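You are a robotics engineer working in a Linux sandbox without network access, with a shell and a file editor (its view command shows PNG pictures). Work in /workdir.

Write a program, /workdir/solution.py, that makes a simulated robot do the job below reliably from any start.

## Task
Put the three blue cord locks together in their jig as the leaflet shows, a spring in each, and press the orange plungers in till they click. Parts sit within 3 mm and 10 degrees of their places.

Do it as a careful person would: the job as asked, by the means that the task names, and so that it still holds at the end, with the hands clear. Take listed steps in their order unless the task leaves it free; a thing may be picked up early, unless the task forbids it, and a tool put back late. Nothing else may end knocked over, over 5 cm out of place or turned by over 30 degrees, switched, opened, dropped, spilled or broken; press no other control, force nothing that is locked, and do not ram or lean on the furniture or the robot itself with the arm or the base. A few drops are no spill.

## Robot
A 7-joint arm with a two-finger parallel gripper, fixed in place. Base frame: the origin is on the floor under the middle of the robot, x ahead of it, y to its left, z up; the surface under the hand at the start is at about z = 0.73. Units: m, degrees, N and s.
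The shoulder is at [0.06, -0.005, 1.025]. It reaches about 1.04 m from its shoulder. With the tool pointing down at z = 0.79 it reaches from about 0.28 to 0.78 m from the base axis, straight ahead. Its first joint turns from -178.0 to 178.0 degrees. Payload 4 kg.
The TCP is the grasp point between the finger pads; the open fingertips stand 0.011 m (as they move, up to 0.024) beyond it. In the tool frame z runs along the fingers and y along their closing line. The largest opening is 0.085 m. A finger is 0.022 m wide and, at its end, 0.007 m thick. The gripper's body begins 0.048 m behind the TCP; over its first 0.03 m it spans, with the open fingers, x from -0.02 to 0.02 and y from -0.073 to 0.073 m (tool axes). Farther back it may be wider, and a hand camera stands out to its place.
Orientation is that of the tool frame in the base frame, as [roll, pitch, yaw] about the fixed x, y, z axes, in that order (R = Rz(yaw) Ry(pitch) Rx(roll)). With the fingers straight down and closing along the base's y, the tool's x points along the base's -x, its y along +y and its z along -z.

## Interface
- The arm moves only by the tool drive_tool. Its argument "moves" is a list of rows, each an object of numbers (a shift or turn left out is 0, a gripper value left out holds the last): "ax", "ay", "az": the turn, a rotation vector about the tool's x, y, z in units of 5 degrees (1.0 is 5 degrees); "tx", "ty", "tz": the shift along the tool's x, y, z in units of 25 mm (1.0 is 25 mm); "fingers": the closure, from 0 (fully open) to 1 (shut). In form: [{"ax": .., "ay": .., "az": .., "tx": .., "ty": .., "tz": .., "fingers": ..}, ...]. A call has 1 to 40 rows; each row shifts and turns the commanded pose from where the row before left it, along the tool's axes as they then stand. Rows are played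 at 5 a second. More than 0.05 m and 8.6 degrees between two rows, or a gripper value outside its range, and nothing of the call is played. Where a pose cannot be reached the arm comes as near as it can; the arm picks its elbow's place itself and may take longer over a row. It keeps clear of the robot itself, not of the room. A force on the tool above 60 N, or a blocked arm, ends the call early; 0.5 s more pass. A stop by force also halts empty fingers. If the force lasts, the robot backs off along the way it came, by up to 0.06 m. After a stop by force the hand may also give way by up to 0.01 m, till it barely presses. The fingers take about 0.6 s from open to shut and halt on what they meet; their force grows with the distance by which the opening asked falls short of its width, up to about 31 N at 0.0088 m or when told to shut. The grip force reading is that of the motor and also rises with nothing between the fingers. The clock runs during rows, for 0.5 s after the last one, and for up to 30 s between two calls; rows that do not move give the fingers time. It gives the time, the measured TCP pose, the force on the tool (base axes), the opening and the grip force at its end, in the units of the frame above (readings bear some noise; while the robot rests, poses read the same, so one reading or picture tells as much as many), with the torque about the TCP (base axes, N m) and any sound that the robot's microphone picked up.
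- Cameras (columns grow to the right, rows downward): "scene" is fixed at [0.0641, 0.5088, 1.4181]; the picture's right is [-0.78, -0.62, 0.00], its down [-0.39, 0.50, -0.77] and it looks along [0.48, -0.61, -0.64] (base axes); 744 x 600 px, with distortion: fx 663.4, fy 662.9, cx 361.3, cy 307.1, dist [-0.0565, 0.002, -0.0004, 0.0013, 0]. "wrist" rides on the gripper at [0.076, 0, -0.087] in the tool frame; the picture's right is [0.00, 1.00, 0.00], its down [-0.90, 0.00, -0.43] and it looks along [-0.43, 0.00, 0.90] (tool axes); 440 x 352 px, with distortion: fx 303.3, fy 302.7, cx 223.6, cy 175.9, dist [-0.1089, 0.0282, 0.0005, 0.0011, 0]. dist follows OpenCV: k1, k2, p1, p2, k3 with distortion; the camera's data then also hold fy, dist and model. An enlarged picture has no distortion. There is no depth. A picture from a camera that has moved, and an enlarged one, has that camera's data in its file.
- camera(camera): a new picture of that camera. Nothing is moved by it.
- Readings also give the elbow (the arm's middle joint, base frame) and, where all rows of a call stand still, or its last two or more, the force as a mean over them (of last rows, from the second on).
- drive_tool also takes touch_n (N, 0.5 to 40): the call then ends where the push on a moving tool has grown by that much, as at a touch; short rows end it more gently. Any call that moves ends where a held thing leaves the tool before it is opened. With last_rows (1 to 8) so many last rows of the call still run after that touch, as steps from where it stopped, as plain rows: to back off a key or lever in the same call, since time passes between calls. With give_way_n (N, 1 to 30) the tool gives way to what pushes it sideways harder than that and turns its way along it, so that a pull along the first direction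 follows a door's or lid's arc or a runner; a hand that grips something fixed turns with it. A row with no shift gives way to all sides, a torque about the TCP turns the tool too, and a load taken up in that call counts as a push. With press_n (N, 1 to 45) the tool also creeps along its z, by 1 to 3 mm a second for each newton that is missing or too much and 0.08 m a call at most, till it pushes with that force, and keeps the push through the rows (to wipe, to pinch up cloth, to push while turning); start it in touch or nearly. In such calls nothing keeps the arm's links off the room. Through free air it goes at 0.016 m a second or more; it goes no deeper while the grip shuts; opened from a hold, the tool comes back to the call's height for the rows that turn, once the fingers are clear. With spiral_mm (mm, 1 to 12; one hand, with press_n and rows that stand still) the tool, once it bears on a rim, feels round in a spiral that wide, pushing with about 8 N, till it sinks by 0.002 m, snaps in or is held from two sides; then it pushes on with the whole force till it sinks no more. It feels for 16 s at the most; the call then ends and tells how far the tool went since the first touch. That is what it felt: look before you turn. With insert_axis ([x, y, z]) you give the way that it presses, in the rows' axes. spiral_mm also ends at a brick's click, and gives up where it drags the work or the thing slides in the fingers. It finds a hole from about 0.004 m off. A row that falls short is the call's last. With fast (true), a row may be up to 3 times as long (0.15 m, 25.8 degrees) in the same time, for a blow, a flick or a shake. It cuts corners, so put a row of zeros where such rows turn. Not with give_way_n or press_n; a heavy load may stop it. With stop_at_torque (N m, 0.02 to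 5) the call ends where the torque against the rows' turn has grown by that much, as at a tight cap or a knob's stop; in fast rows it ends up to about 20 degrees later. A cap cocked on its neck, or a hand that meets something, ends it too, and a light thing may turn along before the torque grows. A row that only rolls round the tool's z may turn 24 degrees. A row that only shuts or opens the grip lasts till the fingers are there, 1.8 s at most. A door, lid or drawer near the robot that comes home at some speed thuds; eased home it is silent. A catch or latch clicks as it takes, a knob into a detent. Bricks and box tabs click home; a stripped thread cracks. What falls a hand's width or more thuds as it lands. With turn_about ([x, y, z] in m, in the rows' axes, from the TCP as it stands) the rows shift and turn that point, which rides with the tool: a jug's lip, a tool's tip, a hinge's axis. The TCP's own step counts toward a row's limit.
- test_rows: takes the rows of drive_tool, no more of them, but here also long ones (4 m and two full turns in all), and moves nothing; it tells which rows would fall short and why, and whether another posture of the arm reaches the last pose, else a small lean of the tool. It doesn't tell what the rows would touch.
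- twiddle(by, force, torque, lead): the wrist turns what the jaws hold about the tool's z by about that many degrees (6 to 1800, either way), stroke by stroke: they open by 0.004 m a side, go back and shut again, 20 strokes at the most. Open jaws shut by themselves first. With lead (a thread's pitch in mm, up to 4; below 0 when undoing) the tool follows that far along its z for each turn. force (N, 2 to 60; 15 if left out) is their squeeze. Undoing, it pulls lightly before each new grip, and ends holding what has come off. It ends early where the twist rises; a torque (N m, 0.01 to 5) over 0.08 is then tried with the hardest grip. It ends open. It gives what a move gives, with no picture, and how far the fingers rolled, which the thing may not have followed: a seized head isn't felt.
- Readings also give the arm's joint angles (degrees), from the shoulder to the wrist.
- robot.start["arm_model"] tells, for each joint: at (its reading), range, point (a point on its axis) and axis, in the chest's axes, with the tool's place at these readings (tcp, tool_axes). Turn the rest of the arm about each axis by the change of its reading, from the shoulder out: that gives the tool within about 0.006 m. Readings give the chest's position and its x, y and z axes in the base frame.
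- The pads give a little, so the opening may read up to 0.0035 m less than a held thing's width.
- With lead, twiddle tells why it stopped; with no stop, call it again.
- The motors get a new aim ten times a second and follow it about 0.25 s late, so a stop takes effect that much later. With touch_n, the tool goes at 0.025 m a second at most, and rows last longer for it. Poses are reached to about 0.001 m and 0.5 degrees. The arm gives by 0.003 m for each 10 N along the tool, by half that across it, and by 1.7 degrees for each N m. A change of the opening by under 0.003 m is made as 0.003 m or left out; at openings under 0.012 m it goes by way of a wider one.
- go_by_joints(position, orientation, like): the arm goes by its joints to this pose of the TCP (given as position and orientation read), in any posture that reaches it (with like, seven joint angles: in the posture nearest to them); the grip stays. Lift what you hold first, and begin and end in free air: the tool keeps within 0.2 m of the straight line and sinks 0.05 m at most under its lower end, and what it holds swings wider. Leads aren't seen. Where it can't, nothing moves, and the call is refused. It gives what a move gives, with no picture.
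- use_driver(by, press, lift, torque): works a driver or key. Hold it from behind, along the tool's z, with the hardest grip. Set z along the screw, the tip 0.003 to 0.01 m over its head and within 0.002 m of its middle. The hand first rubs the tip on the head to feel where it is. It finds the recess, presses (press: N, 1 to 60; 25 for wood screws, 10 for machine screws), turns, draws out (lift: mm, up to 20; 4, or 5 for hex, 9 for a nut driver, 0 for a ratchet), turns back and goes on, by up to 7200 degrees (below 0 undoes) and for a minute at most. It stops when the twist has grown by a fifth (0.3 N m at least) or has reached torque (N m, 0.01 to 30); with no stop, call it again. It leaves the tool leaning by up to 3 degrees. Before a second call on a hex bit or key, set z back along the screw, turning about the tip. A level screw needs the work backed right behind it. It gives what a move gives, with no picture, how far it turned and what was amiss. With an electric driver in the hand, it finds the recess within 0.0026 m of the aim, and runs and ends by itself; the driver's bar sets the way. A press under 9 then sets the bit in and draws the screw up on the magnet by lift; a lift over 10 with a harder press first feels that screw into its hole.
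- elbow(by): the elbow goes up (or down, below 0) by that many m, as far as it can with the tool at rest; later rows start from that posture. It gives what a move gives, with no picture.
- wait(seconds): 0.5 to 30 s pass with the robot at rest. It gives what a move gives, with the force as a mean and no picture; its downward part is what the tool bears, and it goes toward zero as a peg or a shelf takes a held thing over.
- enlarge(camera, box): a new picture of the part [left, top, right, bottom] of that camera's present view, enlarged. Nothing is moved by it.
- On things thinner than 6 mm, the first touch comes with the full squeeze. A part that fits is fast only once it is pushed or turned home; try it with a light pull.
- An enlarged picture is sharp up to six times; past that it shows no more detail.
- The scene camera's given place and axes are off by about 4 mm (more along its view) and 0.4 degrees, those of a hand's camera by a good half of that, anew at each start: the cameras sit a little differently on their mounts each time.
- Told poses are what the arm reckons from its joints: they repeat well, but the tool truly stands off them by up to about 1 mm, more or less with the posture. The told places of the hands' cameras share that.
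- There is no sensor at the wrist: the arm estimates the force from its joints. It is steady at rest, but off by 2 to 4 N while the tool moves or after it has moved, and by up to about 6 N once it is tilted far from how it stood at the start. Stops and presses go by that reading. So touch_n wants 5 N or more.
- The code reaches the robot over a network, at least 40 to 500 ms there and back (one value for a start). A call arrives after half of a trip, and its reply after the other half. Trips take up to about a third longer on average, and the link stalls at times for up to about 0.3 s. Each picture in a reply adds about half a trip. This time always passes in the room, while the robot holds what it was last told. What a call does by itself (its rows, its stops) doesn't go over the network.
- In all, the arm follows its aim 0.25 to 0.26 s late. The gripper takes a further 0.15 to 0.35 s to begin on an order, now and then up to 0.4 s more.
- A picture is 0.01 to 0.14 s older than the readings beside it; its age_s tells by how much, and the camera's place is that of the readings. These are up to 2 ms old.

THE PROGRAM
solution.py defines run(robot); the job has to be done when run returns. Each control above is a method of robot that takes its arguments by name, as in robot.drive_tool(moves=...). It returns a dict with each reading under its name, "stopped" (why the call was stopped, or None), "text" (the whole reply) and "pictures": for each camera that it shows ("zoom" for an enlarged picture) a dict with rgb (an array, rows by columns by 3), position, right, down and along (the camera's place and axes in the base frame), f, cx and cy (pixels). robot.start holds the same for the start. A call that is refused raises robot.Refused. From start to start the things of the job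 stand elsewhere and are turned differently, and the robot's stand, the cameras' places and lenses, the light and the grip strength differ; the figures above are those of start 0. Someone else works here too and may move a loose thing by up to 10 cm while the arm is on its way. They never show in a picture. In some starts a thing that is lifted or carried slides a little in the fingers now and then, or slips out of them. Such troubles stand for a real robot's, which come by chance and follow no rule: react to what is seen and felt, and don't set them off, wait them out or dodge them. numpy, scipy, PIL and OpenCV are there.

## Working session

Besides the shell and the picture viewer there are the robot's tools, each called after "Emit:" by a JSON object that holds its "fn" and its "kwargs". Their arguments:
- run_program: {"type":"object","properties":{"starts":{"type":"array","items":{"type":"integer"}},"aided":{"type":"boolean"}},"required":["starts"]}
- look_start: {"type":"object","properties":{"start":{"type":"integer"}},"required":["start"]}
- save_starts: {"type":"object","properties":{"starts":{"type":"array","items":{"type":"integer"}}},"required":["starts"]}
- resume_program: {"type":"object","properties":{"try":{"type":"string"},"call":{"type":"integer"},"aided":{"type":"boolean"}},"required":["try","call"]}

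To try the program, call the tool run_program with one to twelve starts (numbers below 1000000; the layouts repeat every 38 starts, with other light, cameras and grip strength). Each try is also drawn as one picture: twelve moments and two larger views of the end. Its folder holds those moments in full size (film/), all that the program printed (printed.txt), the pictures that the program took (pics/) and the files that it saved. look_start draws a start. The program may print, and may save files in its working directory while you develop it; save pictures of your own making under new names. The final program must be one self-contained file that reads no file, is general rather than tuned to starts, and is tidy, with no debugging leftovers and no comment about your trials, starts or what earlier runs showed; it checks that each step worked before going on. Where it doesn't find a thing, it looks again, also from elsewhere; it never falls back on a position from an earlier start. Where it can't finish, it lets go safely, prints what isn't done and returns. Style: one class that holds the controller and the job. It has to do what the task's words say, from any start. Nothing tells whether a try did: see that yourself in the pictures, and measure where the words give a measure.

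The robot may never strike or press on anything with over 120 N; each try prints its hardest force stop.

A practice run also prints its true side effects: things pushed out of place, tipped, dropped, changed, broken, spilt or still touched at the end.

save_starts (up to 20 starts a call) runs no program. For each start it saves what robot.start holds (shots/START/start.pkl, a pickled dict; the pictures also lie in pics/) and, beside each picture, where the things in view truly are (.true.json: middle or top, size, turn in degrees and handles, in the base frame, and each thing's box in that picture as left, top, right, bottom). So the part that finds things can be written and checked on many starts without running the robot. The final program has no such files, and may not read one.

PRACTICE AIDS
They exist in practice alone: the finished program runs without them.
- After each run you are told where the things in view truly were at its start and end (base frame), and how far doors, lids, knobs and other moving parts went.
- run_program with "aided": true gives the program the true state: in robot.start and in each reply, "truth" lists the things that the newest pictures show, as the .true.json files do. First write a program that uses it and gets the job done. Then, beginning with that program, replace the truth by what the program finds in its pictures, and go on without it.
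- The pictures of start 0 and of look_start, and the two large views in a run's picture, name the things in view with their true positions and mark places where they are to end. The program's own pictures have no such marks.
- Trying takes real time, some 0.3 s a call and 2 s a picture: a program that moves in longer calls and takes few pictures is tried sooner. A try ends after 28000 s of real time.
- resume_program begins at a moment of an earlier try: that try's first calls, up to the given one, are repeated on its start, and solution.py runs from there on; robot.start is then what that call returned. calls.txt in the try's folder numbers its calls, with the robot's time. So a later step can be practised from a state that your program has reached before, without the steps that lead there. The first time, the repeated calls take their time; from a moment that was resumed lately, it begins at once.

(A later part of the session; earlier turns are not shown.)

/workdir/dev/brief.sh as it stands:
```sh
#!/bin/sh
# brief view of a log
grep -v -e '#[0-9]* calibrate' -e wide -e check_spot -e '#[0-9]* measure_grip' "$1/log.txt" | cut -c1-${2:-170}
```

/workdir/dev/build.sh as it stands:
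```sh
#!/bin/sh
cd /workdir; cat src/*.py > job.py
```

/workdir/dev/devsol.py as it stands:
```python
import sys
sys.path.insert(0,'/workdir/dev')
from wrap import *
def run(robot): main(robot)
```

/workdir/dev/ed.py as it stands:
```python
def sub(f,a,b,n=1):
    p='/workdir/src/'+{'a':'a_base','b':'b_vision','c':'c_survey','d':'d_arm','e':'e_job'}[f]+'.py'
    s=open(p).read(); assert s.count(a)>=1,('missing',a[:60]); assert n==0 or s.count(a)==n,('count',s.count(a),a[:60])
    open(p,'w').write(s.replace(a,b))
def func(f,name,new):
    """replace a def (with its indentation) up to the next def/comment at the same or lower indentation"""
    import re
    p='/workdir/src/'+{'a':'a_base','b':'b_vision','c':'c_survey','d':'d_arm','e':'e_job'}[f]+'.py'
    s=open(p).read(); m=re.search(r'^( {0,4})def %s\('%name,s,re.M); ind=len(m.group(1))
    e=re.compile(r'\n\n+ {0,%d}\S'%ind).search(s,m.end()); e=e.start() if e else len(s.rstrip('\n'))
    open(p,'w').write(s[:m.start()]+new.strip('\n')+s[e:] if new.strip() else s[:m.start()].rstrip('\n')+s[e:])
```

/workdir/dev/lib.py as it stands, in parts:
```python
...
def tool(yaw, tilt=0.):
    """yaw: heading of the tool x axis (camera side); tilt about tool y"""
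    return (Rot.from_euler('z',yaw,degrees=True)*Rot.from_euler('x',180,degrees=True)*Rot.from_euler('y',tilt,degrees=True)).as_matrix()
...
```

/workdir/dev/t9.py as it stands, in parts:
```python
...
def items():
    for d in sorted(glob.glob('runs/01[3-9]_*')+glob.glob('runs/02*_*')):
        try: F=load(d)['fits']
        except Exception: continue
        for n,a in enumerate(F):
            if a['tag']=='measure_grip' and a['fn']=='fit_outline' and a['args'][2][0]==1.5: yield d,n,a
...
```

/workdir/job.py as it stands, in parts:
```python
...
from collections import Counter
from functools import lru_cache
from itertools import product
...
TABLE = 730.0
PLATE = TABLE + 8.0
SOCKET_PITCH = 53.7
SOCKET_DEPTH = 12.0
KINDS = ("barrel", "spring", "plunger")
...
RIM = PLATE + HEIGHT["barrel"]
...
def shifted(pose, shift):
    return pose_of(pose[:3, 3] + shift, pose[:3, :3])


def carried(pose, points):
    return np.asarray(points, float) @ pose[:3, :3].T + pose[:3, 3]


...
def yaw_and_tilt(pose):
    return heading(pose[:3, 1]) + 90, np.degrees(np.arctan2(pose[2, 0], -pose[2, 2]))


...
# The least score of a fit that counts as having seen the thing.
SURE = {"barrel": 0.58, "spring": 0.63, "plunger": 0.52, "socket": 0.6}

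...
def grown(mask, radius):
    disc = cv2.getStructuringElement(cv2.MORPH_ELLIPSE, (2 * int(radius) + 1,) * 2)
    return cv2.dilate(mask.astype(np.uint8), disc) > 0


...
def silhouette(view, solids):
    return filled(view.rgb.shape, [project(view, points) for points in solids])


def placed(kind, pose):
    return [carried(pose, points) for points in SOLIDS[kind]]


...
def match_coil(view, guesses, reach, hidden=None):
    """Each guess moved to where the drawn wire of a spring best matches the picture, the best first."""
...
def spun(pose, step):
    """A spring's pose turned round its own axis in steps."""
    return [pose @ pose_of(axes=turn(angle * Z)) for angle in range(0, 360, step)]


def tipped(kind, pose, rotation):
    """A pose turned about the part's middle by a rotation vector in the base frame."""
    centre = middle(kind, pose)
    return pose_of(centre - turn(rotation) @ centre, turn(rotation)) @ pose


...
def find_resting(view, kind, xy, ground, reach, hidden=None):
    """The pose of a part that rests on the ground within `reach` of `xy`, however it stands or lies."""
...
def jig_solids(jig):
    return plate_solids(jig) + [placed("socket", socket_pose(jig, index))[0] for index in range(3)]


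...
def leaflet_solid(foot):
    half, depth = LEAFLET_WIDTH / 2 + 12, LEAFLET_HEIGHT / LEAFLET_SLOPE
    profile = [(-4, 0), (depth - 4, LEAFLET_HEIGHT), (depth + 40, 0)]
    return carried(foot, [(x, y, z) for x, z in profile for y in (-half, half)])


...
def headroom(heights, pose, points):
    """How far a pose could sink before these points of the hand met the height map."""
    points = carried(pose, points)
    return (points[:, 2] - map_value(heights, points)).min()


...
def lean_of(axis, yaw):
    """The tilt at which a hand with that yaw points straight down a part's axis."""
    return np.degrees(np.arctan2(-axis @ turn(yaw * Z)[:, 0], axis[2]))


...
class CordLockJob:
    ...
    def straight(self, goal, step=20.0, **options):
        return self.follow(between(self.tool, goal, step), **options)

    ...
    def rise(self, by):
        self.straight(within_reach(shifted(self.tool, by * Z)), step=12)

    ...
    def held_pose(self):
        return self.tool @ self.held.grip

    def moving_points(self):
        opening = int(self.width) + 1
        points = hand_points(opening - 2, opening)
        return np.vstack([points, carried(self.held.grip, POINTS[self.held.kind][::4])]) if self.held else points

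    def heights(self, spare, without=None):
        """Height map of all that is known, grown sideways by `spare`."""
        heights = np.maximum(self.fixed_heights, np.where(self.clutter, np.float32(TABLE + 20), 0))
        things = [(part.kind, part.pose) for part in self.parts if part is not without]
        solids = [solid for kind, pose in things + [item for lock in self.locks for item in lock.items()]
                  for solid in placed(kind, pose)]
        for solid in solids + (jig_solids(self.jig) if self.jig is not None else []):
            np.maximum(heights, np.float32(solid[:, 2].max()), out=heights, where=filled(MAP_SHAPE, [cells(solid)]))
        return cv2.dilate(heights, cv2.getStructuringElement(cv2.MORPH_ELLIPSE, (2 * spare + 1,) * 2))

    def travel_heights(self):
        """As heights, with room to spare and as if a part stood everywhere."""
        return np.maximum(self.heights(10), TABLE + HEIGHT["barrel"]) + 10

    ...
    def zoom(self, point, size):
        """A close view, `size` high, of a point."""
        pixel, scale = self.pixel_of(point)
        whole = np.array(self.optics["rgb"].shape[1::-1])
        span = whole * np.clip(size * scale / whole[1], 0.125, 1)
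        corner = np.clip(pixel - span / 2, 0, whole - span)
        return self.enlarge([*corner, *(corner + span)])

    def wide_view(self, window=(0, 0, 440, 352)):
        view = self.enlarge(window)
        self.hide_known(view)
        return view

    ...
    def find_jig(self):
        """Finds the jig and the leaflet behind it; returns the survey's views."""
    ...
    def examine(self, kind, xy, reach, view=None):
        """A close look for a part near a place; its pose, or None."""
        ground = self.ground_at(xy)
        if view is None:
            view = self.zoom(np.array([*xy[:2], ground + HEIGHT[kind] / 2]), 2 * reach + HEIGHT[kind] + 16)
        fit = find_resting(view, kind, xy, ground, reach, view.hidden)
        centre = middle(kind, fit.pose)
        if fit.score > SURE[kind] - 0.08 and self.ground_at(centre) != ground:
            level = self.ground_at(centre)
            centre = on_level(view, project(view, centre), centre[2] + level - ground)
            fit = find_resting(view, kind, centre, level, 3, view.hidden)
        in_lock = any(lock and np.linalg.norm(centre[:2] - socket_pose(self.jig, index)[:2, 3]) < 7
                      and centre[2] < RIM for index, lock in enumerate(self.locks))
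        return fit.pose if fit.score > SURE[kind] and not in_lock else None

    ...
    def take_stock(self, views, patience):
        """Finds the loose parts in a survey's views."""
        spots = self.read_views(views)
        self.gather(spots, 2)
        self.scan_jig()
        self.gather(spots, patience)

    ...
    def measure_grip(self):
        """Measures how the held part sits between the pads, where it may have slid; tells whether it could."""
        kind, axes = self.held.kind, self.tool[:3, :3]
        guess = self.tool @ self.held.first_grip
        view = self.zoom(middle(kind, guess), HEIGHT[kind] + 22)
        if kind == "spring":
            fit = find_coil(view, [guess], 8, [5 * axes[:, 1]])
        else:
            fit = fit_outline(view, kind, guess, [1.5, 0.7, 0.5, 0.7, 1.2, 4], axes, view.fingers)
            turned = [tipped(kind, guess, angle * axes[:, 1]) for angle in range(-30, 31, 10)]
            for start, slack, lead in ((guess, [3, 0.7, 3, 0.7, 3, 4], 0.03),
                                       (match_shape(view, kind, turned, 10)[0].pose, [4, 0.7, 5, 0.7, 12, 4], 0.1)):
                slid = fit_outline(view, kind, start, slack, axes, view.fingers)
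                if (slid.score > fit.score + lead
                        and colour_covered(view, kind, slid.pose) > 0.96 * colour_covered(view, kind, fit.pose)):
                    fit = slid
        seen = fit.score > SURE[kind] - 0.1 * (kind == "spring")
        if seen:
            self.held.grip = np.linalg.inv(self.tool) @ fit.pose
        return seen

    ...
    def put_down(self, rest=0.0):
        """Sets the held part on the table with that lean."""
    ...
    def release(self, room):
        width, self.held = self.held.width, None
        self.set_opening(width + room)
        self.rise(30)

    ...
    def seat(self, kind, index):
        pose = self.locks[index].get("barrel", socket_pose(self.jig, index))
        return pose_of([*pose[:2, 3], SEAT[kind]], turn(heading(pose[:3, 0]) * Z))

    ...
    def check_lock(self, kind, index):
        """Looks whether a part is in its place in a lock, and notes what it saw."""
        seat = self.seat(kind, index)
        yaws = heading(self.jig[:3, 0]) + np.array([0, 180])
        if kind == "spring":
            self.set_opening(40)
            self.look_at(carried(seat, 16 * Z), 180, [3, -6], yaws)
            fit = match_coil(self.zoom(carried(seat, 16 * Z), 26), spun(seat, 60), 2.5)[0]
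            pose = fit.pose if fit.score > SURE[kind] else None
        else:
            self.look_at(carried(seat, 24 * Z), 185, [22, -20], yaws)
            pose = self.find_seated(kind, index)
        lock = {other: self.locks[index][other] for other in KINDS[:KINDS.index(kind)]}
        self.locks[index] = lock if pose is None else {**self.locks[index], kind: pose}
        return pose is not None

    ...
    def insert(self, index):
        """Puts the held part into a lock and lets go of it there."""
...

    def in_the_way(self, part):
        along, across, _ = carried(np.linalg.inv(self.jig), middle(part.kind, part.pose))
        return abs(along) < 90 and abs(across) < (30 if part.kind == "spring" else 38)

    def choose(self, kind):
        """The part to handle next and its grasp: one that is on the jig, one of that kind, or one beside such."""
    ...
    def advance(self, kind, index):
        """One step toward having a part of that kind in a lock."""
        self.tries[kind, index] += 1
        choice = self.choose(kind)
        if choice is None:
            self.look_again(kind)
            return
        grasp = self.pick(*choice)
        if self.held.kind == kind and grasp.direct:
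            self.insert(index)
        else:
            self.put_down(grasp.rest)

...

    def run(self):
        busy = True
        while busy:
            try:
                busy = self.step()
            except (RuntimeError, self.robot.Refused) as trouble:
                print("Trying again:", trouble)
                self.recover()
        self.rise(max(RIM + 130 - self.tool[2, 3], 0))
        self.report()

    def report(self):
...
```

View /tmp/m.png

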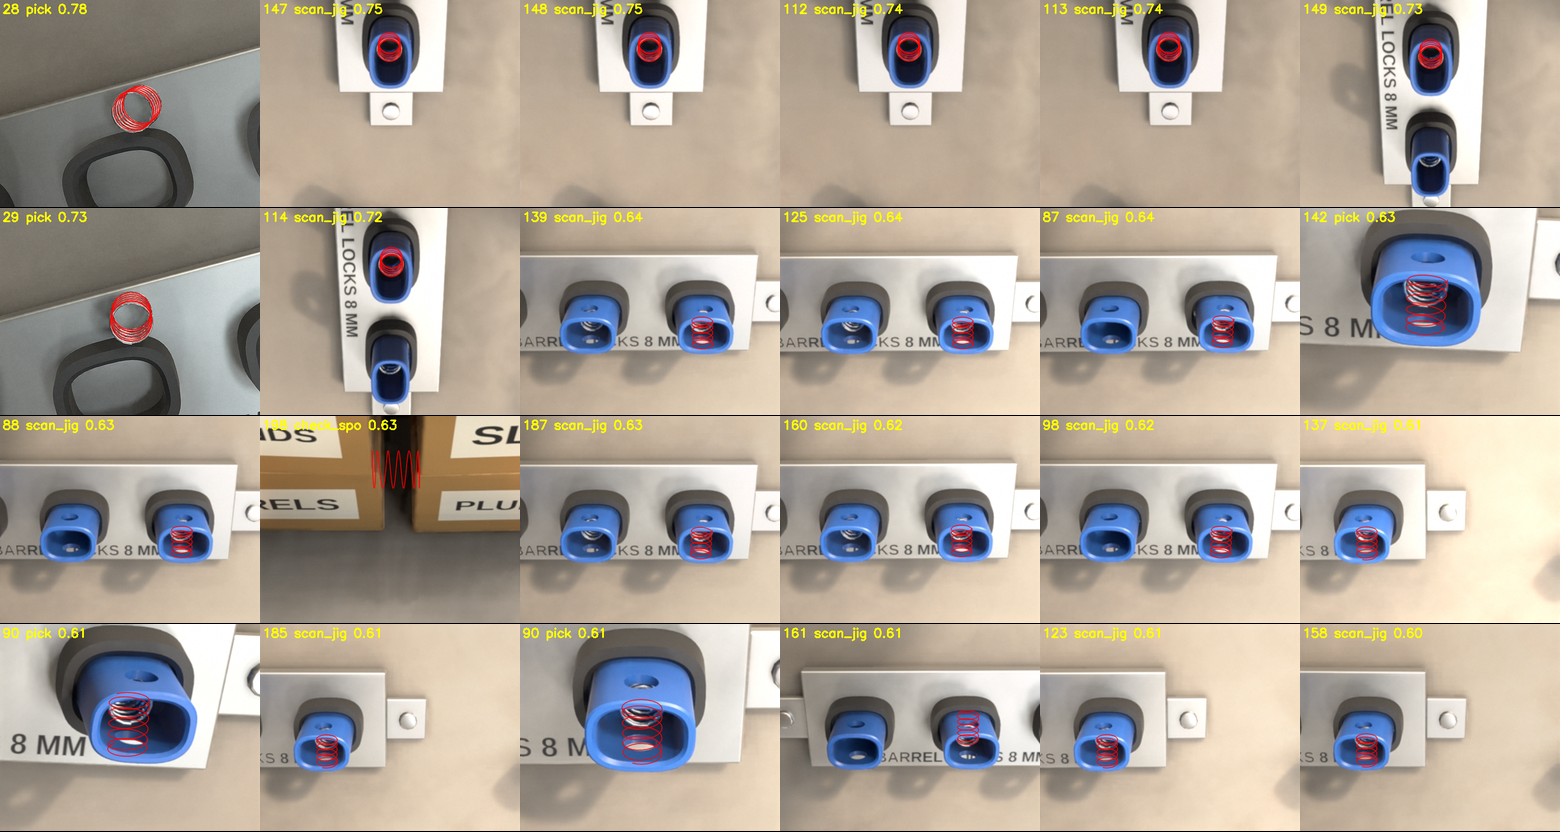

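```bash
cd /workdir && python3 - <<'EOF'
import sys; sys.path.insert(0,'dev')
from ed import *
sub('a','SOCKET_PITCH = 53.7','SOCKET_PITCH = 55.0')
sub('b','"spring": 0.63, "plunger": 0.52, "socket": 0.6}','"spring": 0.67, "plunger": 0.52, "socket": 0.6}')
sub('e','seen = fit.score > SURE[kind] - 0.1 * (kind == "spring")','seen = fit.score > SURE[kind] - 0.14 * (kind == "spring")')
func('e','hide_known','''
    def lock_solids(self):
        return [solid for lock in self.locks for kind, pose in lock.items() for solid in placed(kind, pose)]

    def hide_known(self, view):
        solids = self.lock_solids() + ([] if self.leaflet is None else [leaflet_solid(self.leaflet)])
        view.hidden = view.hidden | grown(silhouette(view, solids), 3)
''')
sub('e','''        things = [(part.kind, part.pose) for part in self.parts if part is not without]
        solids = [solid for kind, pose in things + [item for lock in self.locks for item in lock.items()]
                  for solid in placed(kind, pose)]
        for solid in solids + (jig_solids(self.jig) if self.jig is not None else []):''','''        solids = [solid for part in self.parts if part is not without for solid in placed(part.kind, part.pose)]
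        for solid in solids + self.lock_solids() + ([] if self.jig is None else jig_solids(self.jig)):''')
sub('e','''        fit = find_resting(view, kind, xy, ground, reach, view.hidden)
''','''        hidden = view.hidden | silhouette(view, self.lock_solids() if kind == "spring" else [])
        fit = find_resting(view, kind, xy, ground, reach, hidden)
''')
sub('e','fit = find_resting(view, kind, centre, level, 3, view.hidden)','fit = find_resting(view, kind, centre, level, 3, hidden)')
sub('e','''            fit = match_coil(self.zoom(carried(seat, 16 * Z), 26), spun(seat, 60), 2.5)[0]
''','''            # A spring may lean along the barrel's wide side; the plunger sets it upright.
            guesses = [pose for lean in range(-22, 23, 11) for pose in spun(tipped(kind, seat, lean * seat[:3, 1]), 60)]
            fit = match_coil(self.zoom(carried(seat, 16 * Z), 26), guesses, 2.5)[0]
''')
func('e','recover','''
    def attempt(self, action):
        """Runs an action; tells whether it went through."""
        try:
            action()
        except (RuntimeError, self.robot.Refused) as trouble:
            print("Setback:", trouble)
            return False
        return True

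    def free_hand(self):
        """Lifts the hand clear and puts down what it holds."""
        if headroom(self.travel_heights(), self.tool, self.moving_points()) < 0:
            self.rise(30)
        if self.held:
            lean = lean_of(self.held_pose()[:3, 2], yaw_and_tilt(self.tool)[0])
            self.put_down(0.0 if abs(lean) < 45 else lean)

    def let_go(self):
        """Lowers the held part from where it is till it touches, and leaves it there."""
        lowest = carried(self.tool, self.moving_points())[:, 2].min()
        self.straight(shifted(self.tool, (TABLE - lowest) * Z), step=5, touch_n=6)
        self.last_seen.append(Record(kind=self.held.kind, xy=self.held_pose()[:2, 3]))
        self.release(14)

    def recover(self):
        if not any(self.attempt(self.free_hand) for _ in range(3)) and self.held:
            self.attempt(self.let_go)
''')
func('e','run','''
    def run(self):
        while action := self.next_action():
            if not self.attempt(action):
                self.recover()
        self.attempt(partial(self.rise, max(RIM + 130 - self.tool[2, 3], 0)))
        self.report()
''')
func('e','step','''
    def next_action(self):
        """The next thing to do, or None where all is done or has been tried too often."""
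        if self.jig is None:
            self.tries["jig"] += 1
            return self.begin if self.tries["jig"] <= 2 else None
        if self.last_seen:
            return partial(self.follow_up, self.last_seen.pop())
        for kind, index in product(KINDS, range(3)):
            if len(self.locks[index]) == KINDS.index(kind) and self.tries[kind, index] < 14 and self.tries[kind] < 4:
                self.tries[kind, index] += 1
                return partial(self.advance, kind, index)
        for index, lock in enumerate(self.locks):
            if "plunger" in lock and index not in self.clicked and self.tries["press", index] < 3:
                self.tries["press", index] += 1
                return partial(self.press, index)
        return None
''')
sub('e','''        self.tries[kind, index] += 1
        choice = self.choose(kind)''','''        choice = self.choose(kind)''')
sub('e','''    def in_the_way(self, part):''','''    # ----- The order of the work -----

    def begin(self):
        self.take_stock(self.find_jig(), 8)

    def in_the_way(self, part):''')
sub('a','from functools import lru_cache','from functools import lru_cache, partial')
EOF
dev/build.sh; python3 -c "import job"; cp dev/devsol.py solution.py; tail -75 job.py
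```

```text
        choice = self.choose(kind)
        if choice is None:
            self.look_again(kind)
            return
        grasp = self.pick(*choice)
        if self.held.kind == kind and grasp.direct:
            self.insert(index)
        else:
            self.put_down(grasp.rest)

    def next_action(self):
        """The next thing to do, or None where all is done or has been tried too often."""
        if self.jig is None:
            self.tries["jig"] += 1
            return self.begin if self.tries["jig"] <= 2 else None
        if self.last_seen:
            return partial(self.follow_up, self.last_seen.pop())
        for kind, index in product(KINDS, range(3)):
            if len(self.locks[index]) == KINDS.index(kind) and self.tries[kind, index] < 14 and self.tries[kind] < 4:
                self.tries[kind, index] += 1
                return partial(self.advance, kind, index)
        for index, lock in enumerate(self.locks):
            if "plunger" in lock and index not in self.clicked and self.tries["press", index] < 3:
                self.tries["press", index] += 1
                return partial(self.press, index)
        return None

    def attempt(self, action):
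        """Runs an action; tells whether it went through."""
        try:
            action()
        except (RuntimeError, self.robot.Refused) as trouble:
            print("Setback:", trouble)
            return False
        return True

    def free_hand(self):
        """Lifts the hand clear and puts down what it holds."""
        if headroom(self.travel_heights(), self.tool, self.moving_points()) < 0:
            self.rise(30)
        if self.held:
            lean = lean_of(self.held_pose()[:3, 2], yaw_and_tilt(self.tool)[0])
            self.put_down(0.0 if abs(lean) < 45 else lean)

    def let_go(self):
        """Lowers the held part from where it is till it touches, and leaves it there."""
        lowest = carried(self.tool, self.moving_points())[:, 2].min()
        self.straight(shifted(self.tool, (TABLE - lowest) * Z), step=5, touch_n=6)
        self.last_seen.append(Record(kind=self.held.kind, xy=self.held_pose()[:2, 3]))
        self.release(14)

    def recover(self):
        if not any(self.attempt(self.free_hand) for _ in range(3)) and self.held:
            self.attempt(self.let_go)

    def run(self):
        while action := self.next_action():
            if not self.attempt(action):
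                self.recover()
        self.attempt(partial(self.rise, max(RIM + 130 - self.tool[2, 3], 0)))
        self.report()

    def report(self):
        for index, lock in enumerate(self.locks):
            lacking = [kind for kind in KINDS if kind not in lock]
            if lacking:
                print(f"Not done: lock {index + 1} lacks its {', '.join(lacking)}.")
            elif index not in self.clicked:
                print(f"Not done: lock {index + 1} was pressed but not heard to click.")
        if len(self.clicked) == 3:
            print("All three cord locks are together.")


def run(robot):
    CordLockJob(robot).run()
```

Emit:
{"fn": "run_program", "kwargs": {"starts": [18,40,41,42,43,45,46,47,48,49,50,56]}}

```text
start 18: the program ran to its end; ended at 642 s after 397 calls; force stops 0; side effects: none; picture: runs/020_start18/film.png
truly, at the start (base frame, m): lock barrel middle [0.517, 0.145, 0.748], turned 141.0 degrees; barrel spring middle [0.389, -0.066, 0.738], turned 95.0 degrees; lock barrel middle [0.741, -0.143, 0.748], turned -96.0 degrees; barrel spring middle [0.56, -0.046, 0.738], turned 99.0 degrees; lock barrel middle [0.656, 0.062, 0.748], turned -35.0 degrees; barrel spring middle [0.512, 0.097, 0.738], turned 144.0 degrees; barrel plunger middle [0.485, -0.203, 0.746], turned 130.0 degrees; barrel plunger middle [0.589, -0.152, 0.746], turned 50.0 degrees; barrel plunger middle [0.498, -0.125, 0.746], turned -44.0 degrees; peg block middle [0.472, 0.041, 0.739], turned -102.0 degrees
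truly, at the end (base frame, m): lock barrel middle [0.608, 0.03, 0.756], turned 90.0 degrees; lock barrel middle [0.608, 0.085, 0.756], turned -90.0 degrees; lock barrel middle [0.608, -0.025, 0.756], turned -90.0 degrees; barrel plunger middle [0.608, 0.085, 0.773], turned 91.0 degrees; barrel plunger middle [0.608, -0.025, 0.773], turned 89.0 degrees; barrel plunger middle [0.608, 0.03, 0.773], turned -91.0 degrees; peg block middle [0.472, 0.041, 0.739], turned -102.0 degrees; barrel lock leaflet middle [0.86, 0.125, 0.863], turned -89.0 degrees; red buckle socket middle [0.583, 0.448, 0.736], turned -82.0 degrees; box of d rings middle [0.918, -0.182, 0.83], turned -87.0 degrees; box of cord ends middle [0.918, -0.182, 0.79], turned -92.0 degrees; box of barrels middle [0.918, -0.182, 0.75], turned -90.0 degrees
All three cord locks are together.
end t642 real 642 cpu 33

start 40: the program ran to its end; ended at 558 s after 382 calls; force stops 0; side effects: none; picture: runs/020_start40/film.png
truly, at the start (base frame, m): lock barrel middle [0.569, 0.111, 0.748], turned -73.0 degrees; barrel spring middle [0.729, 0.022, 0.738], turned -165.0 degrees; lock barrel middle [0.679, 0.076, 0.748], turned -155.0 degrees; barrel spring middle [0.412, 0.149, 0.738], turned -45.0 degrees; lock barrel middle [0.554, 0.361, 0.748], turned -133.0 degrees; barrel spring middle [0.458, -0.024, 0.738], turned -52.0 degrees; barrel plunger middle [0.547, 0.052, 0.746], turned 73.0 degrees; barrel plunger middle [0.535, -0.148, 0.746], turned -5.0 degrees; barrel plunger middle [0.506, -0.007, 0.746], turned -175.0 degrees; peg block middle [0.478, 0.13, 0.739], turned -90.0 degrees
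truly, at the end (base frame, m): lock barrel middle [0.608, 0.075, 0.756], turned -90.0 degrees; lock barrel middle [0.608, 0.13, 0.756], turned -89.0 degrees; lock barrel middle [0.608, 0.186, 0.756], turned -90.0 degrees; barrel plunger middle [0.608, 0.075, 0.773], turned 90.0 degrees; barrel plunger middle [0.608, 0.186, 0.773], turned -91.0 degrees; barrel plunger middle [0.608, 0.13, 0.773], turned -92.0 degrees; peg block middle [0.478, 0.13, 0.739], turned -90.0 degrees; barrel lock leaflet middle [0.855, 0.194, 0.863], turned -89.0 degrees; red buckle socket middle [0.583, 0.548, 0.736], turned -82.0 degrees; box of d rings middle [0.918, -0.082, 0.83], turned -87.0 degrees; box of cord ends middle [0.918, -0.082, 0.79], turned -92.0 degrees
All three cord locks are together.
end t558 real 566 cpu 25

start 41: the program ran to its end; ended at 463 s after 344 calls; force stops 0; side effects: none; picture: runs/020_start41/film.png
truly, at the start (base frame, m): lock barrel middle [0.752, 0.035, 0.748], turned -52.0 degrees; barrel spring middle [0.487, -0.125, 0.738], turned 151.0 degrees; lock barrel middle [0.714, 0.26, 0.748], turned -50.0 degrees; barrel spring middle [0.696, 0.158, 0.738], turned -158.0 degrees; lock barrel middle [0.646, 0.234, 0.748], turned -179.0 degrees; barrel spring middle [0.601, 0.318, 0.738], turned -16.0 degrees; barrel plunger middle [0.609, -0.161, 0.746], turned 124.0 degrees; barrel plunger middle [0.741, 0.189, 0.746], turned 162.0 degrees; barrel plunger middle [0.601, 0.008, 0.746], turned 51.0 degrees; peg block middle [0.528, 0.08, 0.739], turned -90.0 degrees; black buckle clip middle [0.511, 0.574, 0.736], turned -102.0 degrees; red buckle socket middle [0.633, 0.498, 0.736], turned -82.0 degrees; yellow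 buckle clip middle [0.606, 0.581, 0.736], turned -80.0 degrees
truly, at the end (base frame, m): lock barrel middle [0.658, 0.025, 0.756], turned -90.0 degrees; lock barrel middle [0.658, 0.135, 0.756], turned -90.0 degrees; lock barrel middle [0.658, 0.08, 0.756], turned -90.0 degrees; barrel plunger middle [0.658, 0.135, 0.773], turned 88.0 degrees; barrel plunger middle [0.658, 0.08, 0.773], turned 88.0 degrees; barrel plunger middle [0.658, 0.025, 0.773], turned 90.0 degrees; peg block middle [0.528, 0.08, 0.739], turned -90.0 degrees; barrel lock leaflet middle [0.92, 0.175, 0.863], turned -92.0 degrees; red buckle socket middle [0.633, 0.498, 0.736], turned -82.0 degrees; box of d rings middle [0.968, -0.132, 0.83], turned -87.0 degrees; box of cord ends middle [0.968, -0.132, 0.79], turned -92.0 degrees; box of barrels middle [0.968, -0.132, 0.75], turned -90.0 degrees
Setback: the barrel left the fingers
All three cord locks are together.
end t463 real 460 cpu 25

start 42: the program ran to its end; ended at 693 s after 456 calls; force stops 0; side effects: none; picture: runs/020_start42/film.png
truly, at the start (base frame, m): lock barrel middle [0.659, -0.029, 0.748], turned 129.0 degrees; barrel spring middle [0.672, 0.237, 0.738], turned -23.0 degrees; lock barrel middle [0.608, 0.169, 0.748], turned -179.0 degrees; barrel spring middle [0.401, -0.184, 0.738], turned 105.0 degrees; lock barrel middle [0.473, 0.1, 0.748], turned 176.0 degrees; barrel spring middle [0.502, -0.268, 0.738], turned 120.0 degrees; barrel plunger middle [0.534, -0.16, 0.746], turned -102.0 degrees; barrel plunger middle [0.538, -0.097, 0.746], turned -130.0 degrees; barrel plunger middle [0.472, -0.228, 0.746], turned 118.0 degrees; peg block middle [0.478, -0.02, 0.739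], turned -90.0 degrees; red buckle socket middle [0.583, 0.398, 0.736], turned -82.0 degrees
truly, at the end (base frame, m): lock barrel middle [0.608, -0.076, 0.756], turned 89.0 degrees; lock barrel middle [0.608, 0.035, 0.756], turned -91.0 degrees; lock barrel middle [0.608, -0.02, 0.756], turned 90.0 degrees; barrel plunger middle [0.608, -0.02, 0.773], turned -91.0 degrees; barrel plunger middle [0.608, -0.076, 0.773], turned -93.0 degrees; barrel plunger middle [0.608, 0.035, 0.773], turned 89.0 degrees; peg block middle [0.478, -0.02, 0.739], turned -90.0 degrees; barrel lock leaflet middle [0.824, 0.041, 0.863], turned -91.0 degrees; red buckle socket middle [0.583, 0.398, 0.736], turned -82.0 degrees; box of d rings middle [0.918, -0.232, 0.83], turned -87.0 degrees; box of cord ends middle [0.918, -0.232, 0.79], turned -92.0 degrees; box of barrels middle [0.918, -0.232, 0.75], turned -90.0 degrees
Setback: a barrel is not where it was
Setback: the plunger left the fingers
Setback: the plunger left the fingers
All three cord locks are together.
end t693 real 652 cpu 37

start 43: the program ran to its end; ended at 821 s after 515 calls; force stops 0; side effects: none; picture: runs/020_start43/film.png
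truly, at the start (base frame, m): lock barrel middle [0.723, -0.098, 0.748], turned 76.0 degrees; barrel spring middle [0.621, -0.224, 0.738], turned 120.0 degrees; lock barrel middle [0.635, 0.174, 0.748], turned -54.0 degrees; barrel spring middle [0.721, 0.033, 0.738], turned 101.0 degrees; lock barrel middle [0.597, 0.088, 0.748], turned 144.0 degrees; barrel spring middle [0.744, -0.206, 0.738], turned -38.0 degrees; barrel plunger middle [0.456, -0.093, 0.746], turned -18.0 degrees; barrel plunger middle [0.618, -0.083, 0.746], turned -78.0 degrees; barrel plunger middle [0.608, -0.159, 0.746], turned -130.0 degrees; peg block middle [0.528, -0.02, 0.739], turned -90.0 degrees
truly, at the end (base frame, m): lock barrel middle [0.658, 0.035, 0.756], turned 91.0 degrees; lock barrel middle [0.658, -0.02, 0.756], turned -90.0 degrees; lock barrel middle [0.658, -0.075, 0.756], turned 90.0 degrees; barrel plunger middle [0.658, 0.035, 0.773], turned -90.0 degrees; barrel plunger middle [0.658, -0.075, 0.773], turned -92.0 degrees; barrel plunger middle [0.658, -0.02, 0.773], turned -90.0 degrees; peg block middle [0.528, -0.02, 0.739], turned -90.0 degrees; barrel lock leaflet middle [0.893, 0.074, 0.863], turned -94.0 degrees; red buckle socket middle [0.633, 0.398, 0.736], turned -82.0 degrees; box of d rings middle [0.968, -0.232, 0.83], turned -87.0 degrees
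Setback: a barrel is not where it was
Setback: the barrel left the fingers
Setback: the spring left the fingers
Setback: the spring left the fingers
All three cord locks are together.
end t821 real 743 cpu 51

start 45: the program ran to its end; ended at 513 s after 389 calls; force stops 0; side effects: none; picture: runs/020_start45/film.png
truly, at the start (base frame, m): lock barrel middle [0.589, 0.036, 0.748], turned 44.0 degrees; barrel spring middle [0.502, -0.152, 0.738], turned -176.0 degrees; lock barrel middle [0.454, -0.022, 0.748], turned 125.0 degrees; barrel spring middle [0.7, -0.175, 0.738], turned -35.0 degrees; lock barrel middle [0.572, 0.168, 0.748], turned 107.0 degrees; barrel spring middle [0.706, -0.109, 0.738], turned -18.0 degrees; barrel plunger middle [0.711, 0.02, 0.746], turned 65.0 degrees; barrel plunger middle [0.718, -0.038, 0.746], turned 131.0 degrees; barrel plunger middle [0.463, -0.124, 0.746], turned 124.0 degrees; peg block middle [0.528, -0.02, 0.739], turned -90.0 degrees
truly, at the end (base frame, m): lock barrel middle [0.658, -0.075, 0.756], turned 90.0 degrees; lock barrel middle [0.658, -0.021, 0.756], turned 90.0 degrees; lock barrel middle [0.658, 0.034, 0.756], turned 89.0 degrees; barrel plunger middle [0.658, -0.021, 0.773], turned 89.0 degrees; barrel plunger middle [0.658, -0.075, 0.773], turned 88.0 degrees; barrel plunger middle [0.658, 0.034, 0.773], turned 90.0 degrees; peg block middle [0.528, -0.02, 0.739], turned -90.0 degrees; barrel lock leaflet middle [0.901, 0.064, 0.863], turned -83.0 degrees; red buckle socket middle [0.633, 0.398, 0.736], turned -82.0 degrees; box of d rings middle [0.968, -0.232, 0.83], turned -87.0 degrees; box of cord ends middle [0.968, -0.232, 0.79], turned -92.0 degrees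; box of barrels middle [0.968, -0.232, 0.75], turned -90.0 degrees
Setback: a barrel is not where it was
All three cord locks are together.
end t513 real 542 cpu 29

start 46: the program ran to its end; ended at 641 s after 488 calls; force stops 0; side effects: none; picture: runs/020_start46/film.png
truly, at the start (base frame, m): lock barrel middle [0.729, 0.079, 0.748], turned -104.0 degrees; barrel spring middle [0.515, 0.042, 0.738], turned 72.0 degrees; lock barrel middle [0.451, 0.196, 0.748], turned -118.0 degrees; barrel spring middle [0.592, 0.007, 0.738], turned -31.0 degrees; lock barrel middle [0.727, 0.238, 0.748], turned 0.0 degrees; barrel spring middle [0.539, 0.395, 0.738], turned 116.0 degrees; barrel plunger middle [0.738, 0.157, 0.746], turned 37.0 degrees; barrel plunger middle [0.686, -0.031, 0.746], turned 42.0 degrees; barrel plunger middle [0.566, -0.116, 0.746], turned -170.0 degrees; peg block middle [0.528, 0.13, 0.739], turned -90.0 degrees
truly, at the end (base frame, m): lock barrel middle [0.658, 0.185, 0.756], turned -91.0 degrees; lock barrel middle [0.658, 0.131, 0.756], turned -90.0 degrees; lock barrel middle [0.658, 0.076, 0.756], turned 90.0 degrees; barrel plunger middle [0.658, 0.076, 0.773], turned 91.0 degrees; barrel plunger middle [0.658, 0.131, 0.773], turned 91.0 degrees; barrel plunger middle [0.658, 0.185, 0.773], turned -91.0 degrees; peg block middle [0.528, 0.13, 0.739], turned -90.0 degrees; barrel lock leaflet middle [0.926, 0.199, 0.863], turned -89.0 degrees; red buckle socket middle [0.633, 0.548, 0.736], turned -82.0 degrees; box of d rings middle [0.968, -0.082, 0.83], turned -87.0 degrees; box of cord ends middle [0.968, -0.082, 0.79], turned -92.0 degrees; box of barrels middle [0.968, -0.082, 0.75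], turned -90.0 degrees
Setback: a barrel is not where it was
Setback: the spring left the fingers
Setback: the plunger left the fingers
All three cord locks are together.
end t641 real 651 cpu 47

start 47: the program ran to its end; ended at 561 s after 438 calls; force stops 0; side effects: none; picture: runs/020_start47/film.png
truly, at the start (base frame, m): lock barrel middle [0.511, -0.046, 0.748], turned -79.0 degrees; barrel spring middle [0.623, -0.242, 0.738], turned -131.0 degrees; lock barrel middle [0.656, 0.333, 0.748], turned 22.0 degrees; barrel spring middle [0.725, 0.27, 0.738], turned -156.0 degrees; lock barrel middle [0.75, 0.178, 0.748], turned -174.0 degrees; barrel spring middle [0.695, -0.094, 0.738], turned -178.0 degrees; barrel plunger middle [0.771, -0.023, 0.746], turned -50.0 degrees; barrel plunger middle [0.56, -0.188, 0.746], turned 76.0 degrees; barrel plunger middle [0.653, 0.111, 0.746], turned -98.0 degrees; peg block middle [0.578, 0.03, 0.739], turned -90.0 degrees; black buckle clip middle [0.561, 0.524, 0.736], turned -102.0 degrees
truly, at the end (base frame, m): lock barrel middle [0.708, 0.03, 0.756], turned -90.0 degrees; lock barrel middle [0.709, 0.084, 0.756], turned 90.0 degrees; lock barrel middle [0.708, -0.025, 0.756], turned -90.0 degrees; barrel plunger middle [0.708, -0.025, 0.773], turned -90.0 degrees; barrel plunger middle [0.709, 0.084, 0.773], turned 90.0 degrees; barrel plunger middle [0.708, 0.03, 0.773], turned -90.0 degrees; peg block middle [0.578, 0.03, 0.739], turned -90.0 degrees; barrel lock leaflet middle [0.968, 0.104, 0.863], turned -88.0 degrees; red buckle socket middle [0.683, 0.448, 0.736], turned -82.0 degrees; box of d rings middle [1.018, -0.182, 0.83], turned -87.0 degrees; box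 of cord ends middle [1.018, -0.182, 0.79], turned -92.0 degrees; box of barrels middle [1.018, -0.182, 0.75], turned -90.0 degrees
Setback: a spring is not where it was
All three cord locks are together.
end t561 real 570 cpu 34

start 48: the program ran to its end; ended at 851 s after 512 calls; force stops 0; side effects: none; picture: runs/020_start48/film.png
truly, at the start (base frame, m): lock barrel middle [0.791, -0.03, 0.748], turned 23.0 degrees; barrel spring middle [0.487, 0.133, 0.738], turned 114.0 degrees; lock barrel middle [0.543, -0.133, 0.748], turned 137.0 degrees; barrel spring middle [0.662, -0.143, 0.736], turned -5.0 degrees; lock barrel middle [0.446, -0.087, 0.748], turned 8.0 degrees; barrel spring middle [0.627, -0.218, 0.738], turned 174.0 degrees; barrel plunger middle [0.717, -0.254, 0.746], turned 50.0 degrees; barrel plunger middle [0.74, -0.056, 0.746], turned 51.0 degrees; barrel plunger middle [0.449, -0.157, 0.746], turned -95.0 degrees; peg block middle [0.528, -0.02, 0.739], turned -90.0 degrees
truly, at the end (base frame, m): lock barrel middle [0.658, 0.036, 0.756], turned 91.0 degrees; lock barrel middle [0.658, -0.075, 0.756], turned 90.0 degrees; lock barrel middle [0.658, -0.02, 0.756], turned 90.0 degrees; barrel plunger middle [0.658, -0.02, 0.773], turned 90.0 degrees; barrel plunger middle [0.658, -0.075, 0.773], turned 90.0 degrees; barrel plunger middle [0.658, 0.036, 0.773], turned -89.0 degrees; peg block middle [0.528, -0.02, 0.739], turned -90.0 degrees; barrel lock leaflet middle [0.927, 0.051, 0.863], turned -90.0 degrees; red buckle socket middle [0.633, 0.398, 0.736], turned -82.0 degrees; box of d rings middle [0.968, -0.232, 0.83], turned -87.0 degrees; box of cord ends middle [0.968, -0.232, 0.79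], turned -92.0 degrees; box of barrels middle [0.968, -0.232, 0.75], turned -90.0 degrees
Setback: a barrel is not where it was
Setback: the spring left the fingers
All three cord locks are together.
end t851 real 728 cpu 53

start 49: the program ran to its end; ended at 542 s after 419 calls; force stops 0; side effects: none; picture: runs/020_start49/film.png
truly, at the start (base frame, m): lock barrel middle [0.527, 0.18, 0.748], turned 60.0 degrees; barrel spring middle [0.671, 0.253, 0.738], turned 119.0 degrees; lock barrel middle [0.462, 0.367, 0.748], turned 48.0 degrees; barrel spring middle [0.585, 0.138, 0.746], turned 41.0 degrees; lock barrel middle [0.534, -0.008, 0.748], turned -64.0 degrees; barrel spring middle [0.616, -0.044, 0.738], turned -69.0 degrees; barrel plunger middle [0.736, -0.187, 0.746], turned -128.0 degrees; barrel plunger middle [0.582, -0.088, 0.746], turned 129.0 degrees; barrel plunger middle [0.565, 0.07, 0.746], turned 59.0 degrees; peg block middle [0.478, 0.08, 0.739], turned -90.0 degrees
truly, at the end (base frame, m): lock barrel middle [0.608, 0.079, 0.756], turned 90.0 degrees; lock barrel middle [0.608, 0.135, 0.756], turned 89.0 degrees; lock barrel middle [0.608, 0.025, 0.756], turned -91.0 degrees; barrel plunger middle [0.608, 0.135, 0.773], turned -93.0 degrees; barrel plunger middle [0.608, 0.079, 0.773], turned 90.0 degrees; barrel plunger middle [0.608, 0.025, 0.773], turned 89.0 degrees; peg block middle [0.478, 0.08, 0.739], turned -90.0 degrees; barrel lock leaflet middle [0.881, 0.137, 0.863], turned -91.0 degrees; red buckle socket middle [0.583, 0.498, 0.736], turned -82.0 degrees; box of d rings middle [0.918, -0.132, 0.83], turned -87.0 degrees; box of cord ends middle [0.918, -0.132, 0.79], turned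 -92.0 degrees; box of barrels middle [0.918, -0.132, 0.75], turned -90.0 degrees
All three cord locks are together.
end t542 real 555 cpu 33

start 50: the program ran to its end; ended at 593 s after 427 calls; force stops 0; side effects: none; picture: runs/020_start50/film.png
truly, at the start (base frame, m): lock barrel middle [0.435, 0.247, 0.748], turned -104.0 degrees; barrel spring middle [0.425, 0.078, 0.738], turned 107.0 degrees; lock barrel middle [0.567, 0.01, 0.748], turned -125.0 degrees; barrel spring middle [0.387, -0.048, 0.738], turned -49.0 degrees; lock barrel middle [0.442, 0.136, 0.748], turned 174.0 degrees; barrel spring middle [0.63, -0.096, 0.746], turned 52.0 degrees; barrel plunger middle [0.546, 0.141, 0.746], turned -121.0 degrees; barrel plunger middle [0.468, -0.21, 0.746], turned 63.0 degrees; barrel plunger middle [0.545, -0.112, 0.746], turned -39.0 degrees; peg block middle [0.478, -0.02, 0.739], turned -90.0 degrees; barrel lock leaflet middle [0.792, 0.053, 0.863], turned -98.0 degrees; box of d rings middle [0.918, -0.232, 0.83], turned -87.0 degrees; box of cord ends middle [0.918, -0.232, 0.79], turned -92.0 degrees
truly, at the end (base frame, m): lock barrel middle [0.608, 0.035, 0.756], turned -90.0 degrees; lock barrel middle [0.608, -0.075, 0.756], turned -89.0 degrees; lock barrel middle [0.608, -0.02, 0.756], turned 90.0 degrees; barrel plunger middle [0.608, -0.02, 0.773], turned -90.0 degrees; barrel plunger middle [0.608, 0.035, 0.773], turned 90.0 degrees; barrel plunger middle [0.608, -0.075, 0.773], turned -88.0 degrees; barrel lock leaflet middle [0.792, 0.053, 0.863], turned -98.0 degrees; peg block middle [0.478, -0.02, 0.739], turned -90.0 degrees; red buckle socket middle [0.583, 0.398, 0.736], turned -82.0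 degrees; box of d rings middle [0.918, -0.232, 0.83], turned -87.0 degrees; box of cord ends middle [0.918, -0.232, 0.79], turned -92.0 degrees; box of barrels middle [0.918, -0.232, 0.75], turned -90.0 degrees
All three cord locks are together.
end t593 real 602 cpu 38

start 56: the program ran to its end; ended at 504 s after 362 calls; force stops 0; side effects: none; picture: runs/020_start56/film.png
truly, at the start (base frame, m): lock barrel middle [0.517, 0.145, 0.748], turned 141.0 degrees; barrel spring middle [0.389, -0.066, 0.738], turned 95.0 degrees; lock barrel middle [0.741, -0.143, 0.748], turned -96.0 degrees; barrel spring middle [0.56, -0.046, 0.738], turned 99.0 degrees; lock barrel middle [0.656, 0.062, 0.748], turned -35.0 degrees; barrel spring middle [0.512, 0.097, 0.738], turned 144.0 degrees; barrel plunger middle [0.485, -0.203, 0.746], turned 130.0 degrees; barrel plunger middle [0.589, -0.152, 0.746], turned 50.0 degrees; barrel plunger middle [0.498, -0.125, 0.746], turned -44.0 degrees; peg block middle [0.472, 0.041, 0.739], turned -102.0 degrees
truly, at the end (base frame, m): lock barrel middle [0.608, 0.03, 0.756], turned 90.0 degrees; lock barrel middle [0.608, 0.084, 0.756], turned -90.0 degrees; lock barrel middle [0.608, -0.025, 0.756], turned -91.0 degrees; barrel plunger middle [0.608, 0.084, 0.773], turned 90.0 degrees; barrel plunger middle [0.608, -0.025, 0.773], turned 89.0 degrees; barrel plunger middle [0.608, 0.03, 0.773], turned -91.0 degrees; peg block middle [0.472, 0.041, 0.739], turned -102.0 degrees; barrel lock leaflet middle [0.86, 0.125, 0.863], turned -89.0 degrees; red buckle socket middle [0.583, 0.448, 0.736], turned -82.0 degrees; box of d rings middle [0.918, -0.182, 0.83], turned -87.0 degrees;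 box of cord ends middle [0.918, -0.182, 0.79], turned -92.0 degrees; box of barrels middle [0.918, -0.182, 0.75], turned -90.0 degrees
All three cord locks are together.
end t504 real 510 cpu 25
```

```bash
cd /workdir && for s in 43 48; do echo "== $s"; dev/brief.sh runs/020_start$s 135 | grep -v -e "measure_grip (True" -e "#[0-9]* insert" -e "#[0-9]* check_lock" -e "lower_into (True" -e "ended at a touch" -e "^      t" | awk '/!!/{c=16} c>0{print; c--}' ; done
```

```text
== 43
  !! pick RuntimeError('a barrel is not where it was') [722.8 -97.2 812.8] [-22.5, 68.9, -47.6, 45.8, 44.7, 78.2, 65.5]
t118 recover
t118 search_near barrel[723.1 -97.8]
   plan_grasp barrel [597.2  88.3 754.1] yaw/tilt [-35.1   0. ] gap 8 direct True rest 0 cost 0.5
t127 pick barrel[597.1  88.3 748.1]
    #28 pick barrel 0.92 [596.9  88.8 730. ] ax[-0.0, -0.0, 1.0] h145
    #29 pick barrel 0.91 [596.9  88.7 730.1] ax[-0.0, -0.0, 1.0] h144
   plan_grasp barrel [596.8  88.7 754.1] yaw/tilt [-35.6   0. ] gap 8 direct True rest 0 cost 0.1
t155 insert 0
t174 check_lock barrel 0
   plan_grasp barrel [ 676.3 -186.   754. ] yaw/tilt [257.9   0. ] gap 8 direct True rest 0 cost 0.3
t176 pick barrel[ 676.3 -186.   748. ]
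    #38 pick barrel 0.88 [ 676.  -185.3  730. ] ax[0.0, 0.0, 1.0] h79
    #39 pick barrel 0.93 [ 675.8 -185.4  730. ] ax[-0.0, -0.0, 1.0] h78
   plan_grasp barrel [ 675.8 -185.5  754. ] yaw/tilt [257.7   0. ] gap 8 direct True rest 0 cost 0.2
t194 insert 1
  !! insert RuntimeError('the barrel left the fingers') [664.3 -65.2 841. ] [-12.5, 51.6, -13.2, 65.6, 11.4, 63.8, -94.4]
t197 recover
t197 check_lock barrel 0
t198 search_near barrel[664.5 -65.1]
   plan_grasp barrel [ 688.8 -142.2  737.5] yaw/tilt [-83.8 -35. ] gap 8 direct False rest 0 cost 7.6
   plan_grasp barrel [635.5 173.9 754.1] yaw/tilt [-53.5   0. ] gap 8 direct True rest 0 cost 0.3
t208 pick barrel[635.5 173.9 748.1]
    #42 pick barrel 0.92 [635.6 174.4 730. ] ax[-0.0, 0.0, 1.0] h127
    #43 pick barrel 0.93 [635.2 174.8 730.1] ax[-0.0, -0.0, 1.0] h126
   plan_grasp barrel [635.2 174.8 754.1] yaw/tilt [-53.9   0. ] gap 8 direct True rest 0 cost 0.2
t229 insert 1
t246 check_lock barrel 1
   plan_grasp barrel [ 688.8 -142.2  737.5] yaw/tilt [-83.8 -35. ] gap 8 direct False rest 0 cost 7.6
t248 pick barrel[ 688.3 -138.2  739.3]
    #52 pick barrel 0.88 [ 686.2 -120.4  739.6] ax[0.12, -0.99, -0.07] h7
    #53 pick barrel 0.82 [ 686.2 -120.3  739.3] ax[0.11, -0.99, 0.0] h6
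  !! insert RuntimeError('the spring left the fingers') [ 742.2 -200.7  806.4] [-18.3, 72.0, -9.6, 25.8, 9.3, 82.4, -76.1]
t406 recover
t406 search_near spring[ 742.3 -201.1]
t417 scan_jig
   plan_grasp spring [ 738.2 -195.3  739. ] yaw/tilt [-60.  45.] gap 8 direct False rest 10 cost 8.7
   plan_grasp spring [ 621.3 -223.8  737. ] yaw/tilt [-75.   0.] gap 8 direct True rest 0 cost 0.1
t417 pick spring[ 621.3 -223.8  738. ]
    #79 pick spring 0.94 [ 621.2 -223.6  730. ] ax[0.0, 0.0, 1.0] h0
    #80 pick spring 0.92 [ 620.7 -223.7  730. ] ax[0.0, 0.0, 1.0] h120
   plan_grasp spring [ 620.7 -223.7  737. ] yaw/tilt [-75.   0.] gap 8 direct True rest 0 cost 0.1
t440 insert 1
t454 check_lock spring 1
   plan_grasp spring [ 738.2 -195.3  739. ] yaw/tilt [-60.  45.] gap 8 direct False rest 10 cost 8.8
t457 pick spring[ 737.2 -193.6  736. ]
    #85 pick spring 0.89 [ 733.8 -186.6  736. ] ax[0.5, -0.87, 0.0] h30
    #86 pick spring 0.90 [ 733.4 -186.9  736. ] ax[0.54, -0.84, 0.0] h33
  !! put_down RuntimeError('the spring left the fingers') [ 626.4 -233.3  811.1] [-31.1, 56.0, -17.8, 63.4, 15.0, 63.9, -65.2]
t491 recover
t491 search_near spring[ 628.  -235.9]
t500 scan_jig
   plan_grasp spring [ 641.2 -159.4  731.2] yaw/tilt [30.  0.] gap 4 direct False rest -90 cost 16.3
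t500 pick spring[ 632.6 -164.4  736. ]
    #89 pick spring 0.86 [ 626.3 -169.5  736. ] ax[0.87, 0.5, 0.0] h120
    #90 pick spring 0.83 [ 626.  -169.1  736. ] ax[0.87, 0.5, 0.0] h120
   plan_grasp spring [ 641.6 -160.1  731.2] yaw/tilt [30.  0.] gap 4 direct False rest -90 cost 15.9
t526 put_down -90.0
   plan_grasp spring [ 637.5 -241.6  739. ] yaw/tilt [ 67.7 -45. ] gap 8 direct False rest -10 cost 8.8
t542 pick spring[ 638.3 -239.7  736. ]
    #93 pick spring 0.87 [ 636.2 -247.2  736. ] ax[0.36, 0.93, 0.0] h159
    #94 pick spring 0.86 [ 635.9 -247.4  736. ] ax[0.36, 0.93, 0.0] h159
   plan_grasp spring [ 638.  -241.8  739. ] yaw/tilt [ 69. -45.] gap 8 direct False rest -10 cost 8.8
t574 put_down -10.0
== 48
  !! pick RuntimeError('a barrel is not where it was') [444.1 -87.8 813.3] [5.7, 32.9, 26.3, 115.7, -23.9, 36.4, 44.1]
t190 recover
t190 search_near barrel[444.7 -87.8]
   plan_grasp barrel [790.7 -30.5 754. ] yaw/tilt [22.3 10. ] gap 8 direct False rest 0 cost 5.4
   plan_grasp barrel [ 515.8 -149.4  754. ] yaw/tilt [0.7 0. ] gap 8 direct True rest 0 cost 0.1
t200 pick barrel[ 515.8 -149.4  748. ]
    #44 pick barrel 0.90 [ 515.7 -149.7  730.1] ax[-0.0, -0.0, 1.0] h0
    #45 pick barrel 0.91 [ 516.  -149.4  730.1] ax[0.0, -0.0, 1.0] h1
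   plan_grasp barrel [ 516.  -149.4  754.1] yaw/tilt [1.1 0. ] gap 8 direct True rest 0 cost 0.0
t223 insert 1
t241 check_lock barrel 1
   plan_grasp barrel [790.7 -30.5 754. ] yaw/tilt [22.3 10. ] gap 8 direct False rest 0 cost 5.5
t242 pick barrel[790.7 -30.5 748. ]
    #54 pick barrel 0.90 [790.4 -30.8 730.1] ax[-0.0, -0.0, 1.0] h22
    #55 pick barrel 0.90 [790.2 -30.6 730.1] ax[-0.0, -0.0, 1.0] h23
   plan_grasp barrel [790.2 -30.7 754.1] yaw/tilt [22.7 10. ] gap 8 direct False rest 0 cost 5.3
  !! put_down RuntimeError('the spring left the fingers') [ 613.7 -163.5  813.1] [-2.2, 48.7, 14.7, 78.9, 1.2, 51.6, 96.7]
t457 recover
t457 search_near spring[ 614.1 -166.8]
t473 scan_jig
    #90 scan_jig spring 0.00 [648.8 -83.3 742. ] ax[0.99, -0.16, 0.0] h-99
    #91 scan_jig spring 0.00 [650.  -27.6 744. ] ax[0.99, -0.16, 0.0] h-99
    #92 scan_jig spring 0.00 [649.5  28.2 744. ] ax[0.99, -0.16, 0.0] h-99
    #93 scan_jig spring 0.56 [657.3  77.4 736. ] ax[0.0, 0.0, 1.0] h-150
t487 look_again spring
t487 check_lock spring 2
t495 survey -40
t553 scan_jig
   plan_grasp spring [ 611.1 -267.3  739. ] yaw/tilt [ 60. -45.] gap 8 direct False rest -10 cost 9.0
t553 pick spring[ 612.1 -265.6  736. ]
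    #100 pick spring 0.89 [ 608.  -272.7  736. ] ax[0.5, 0.87, 0.0] h-30
    #101 pick spring 0.88 [ 607.8 -272.6  736. ] ax[0.5, 0.87, 0.0] h-30
```

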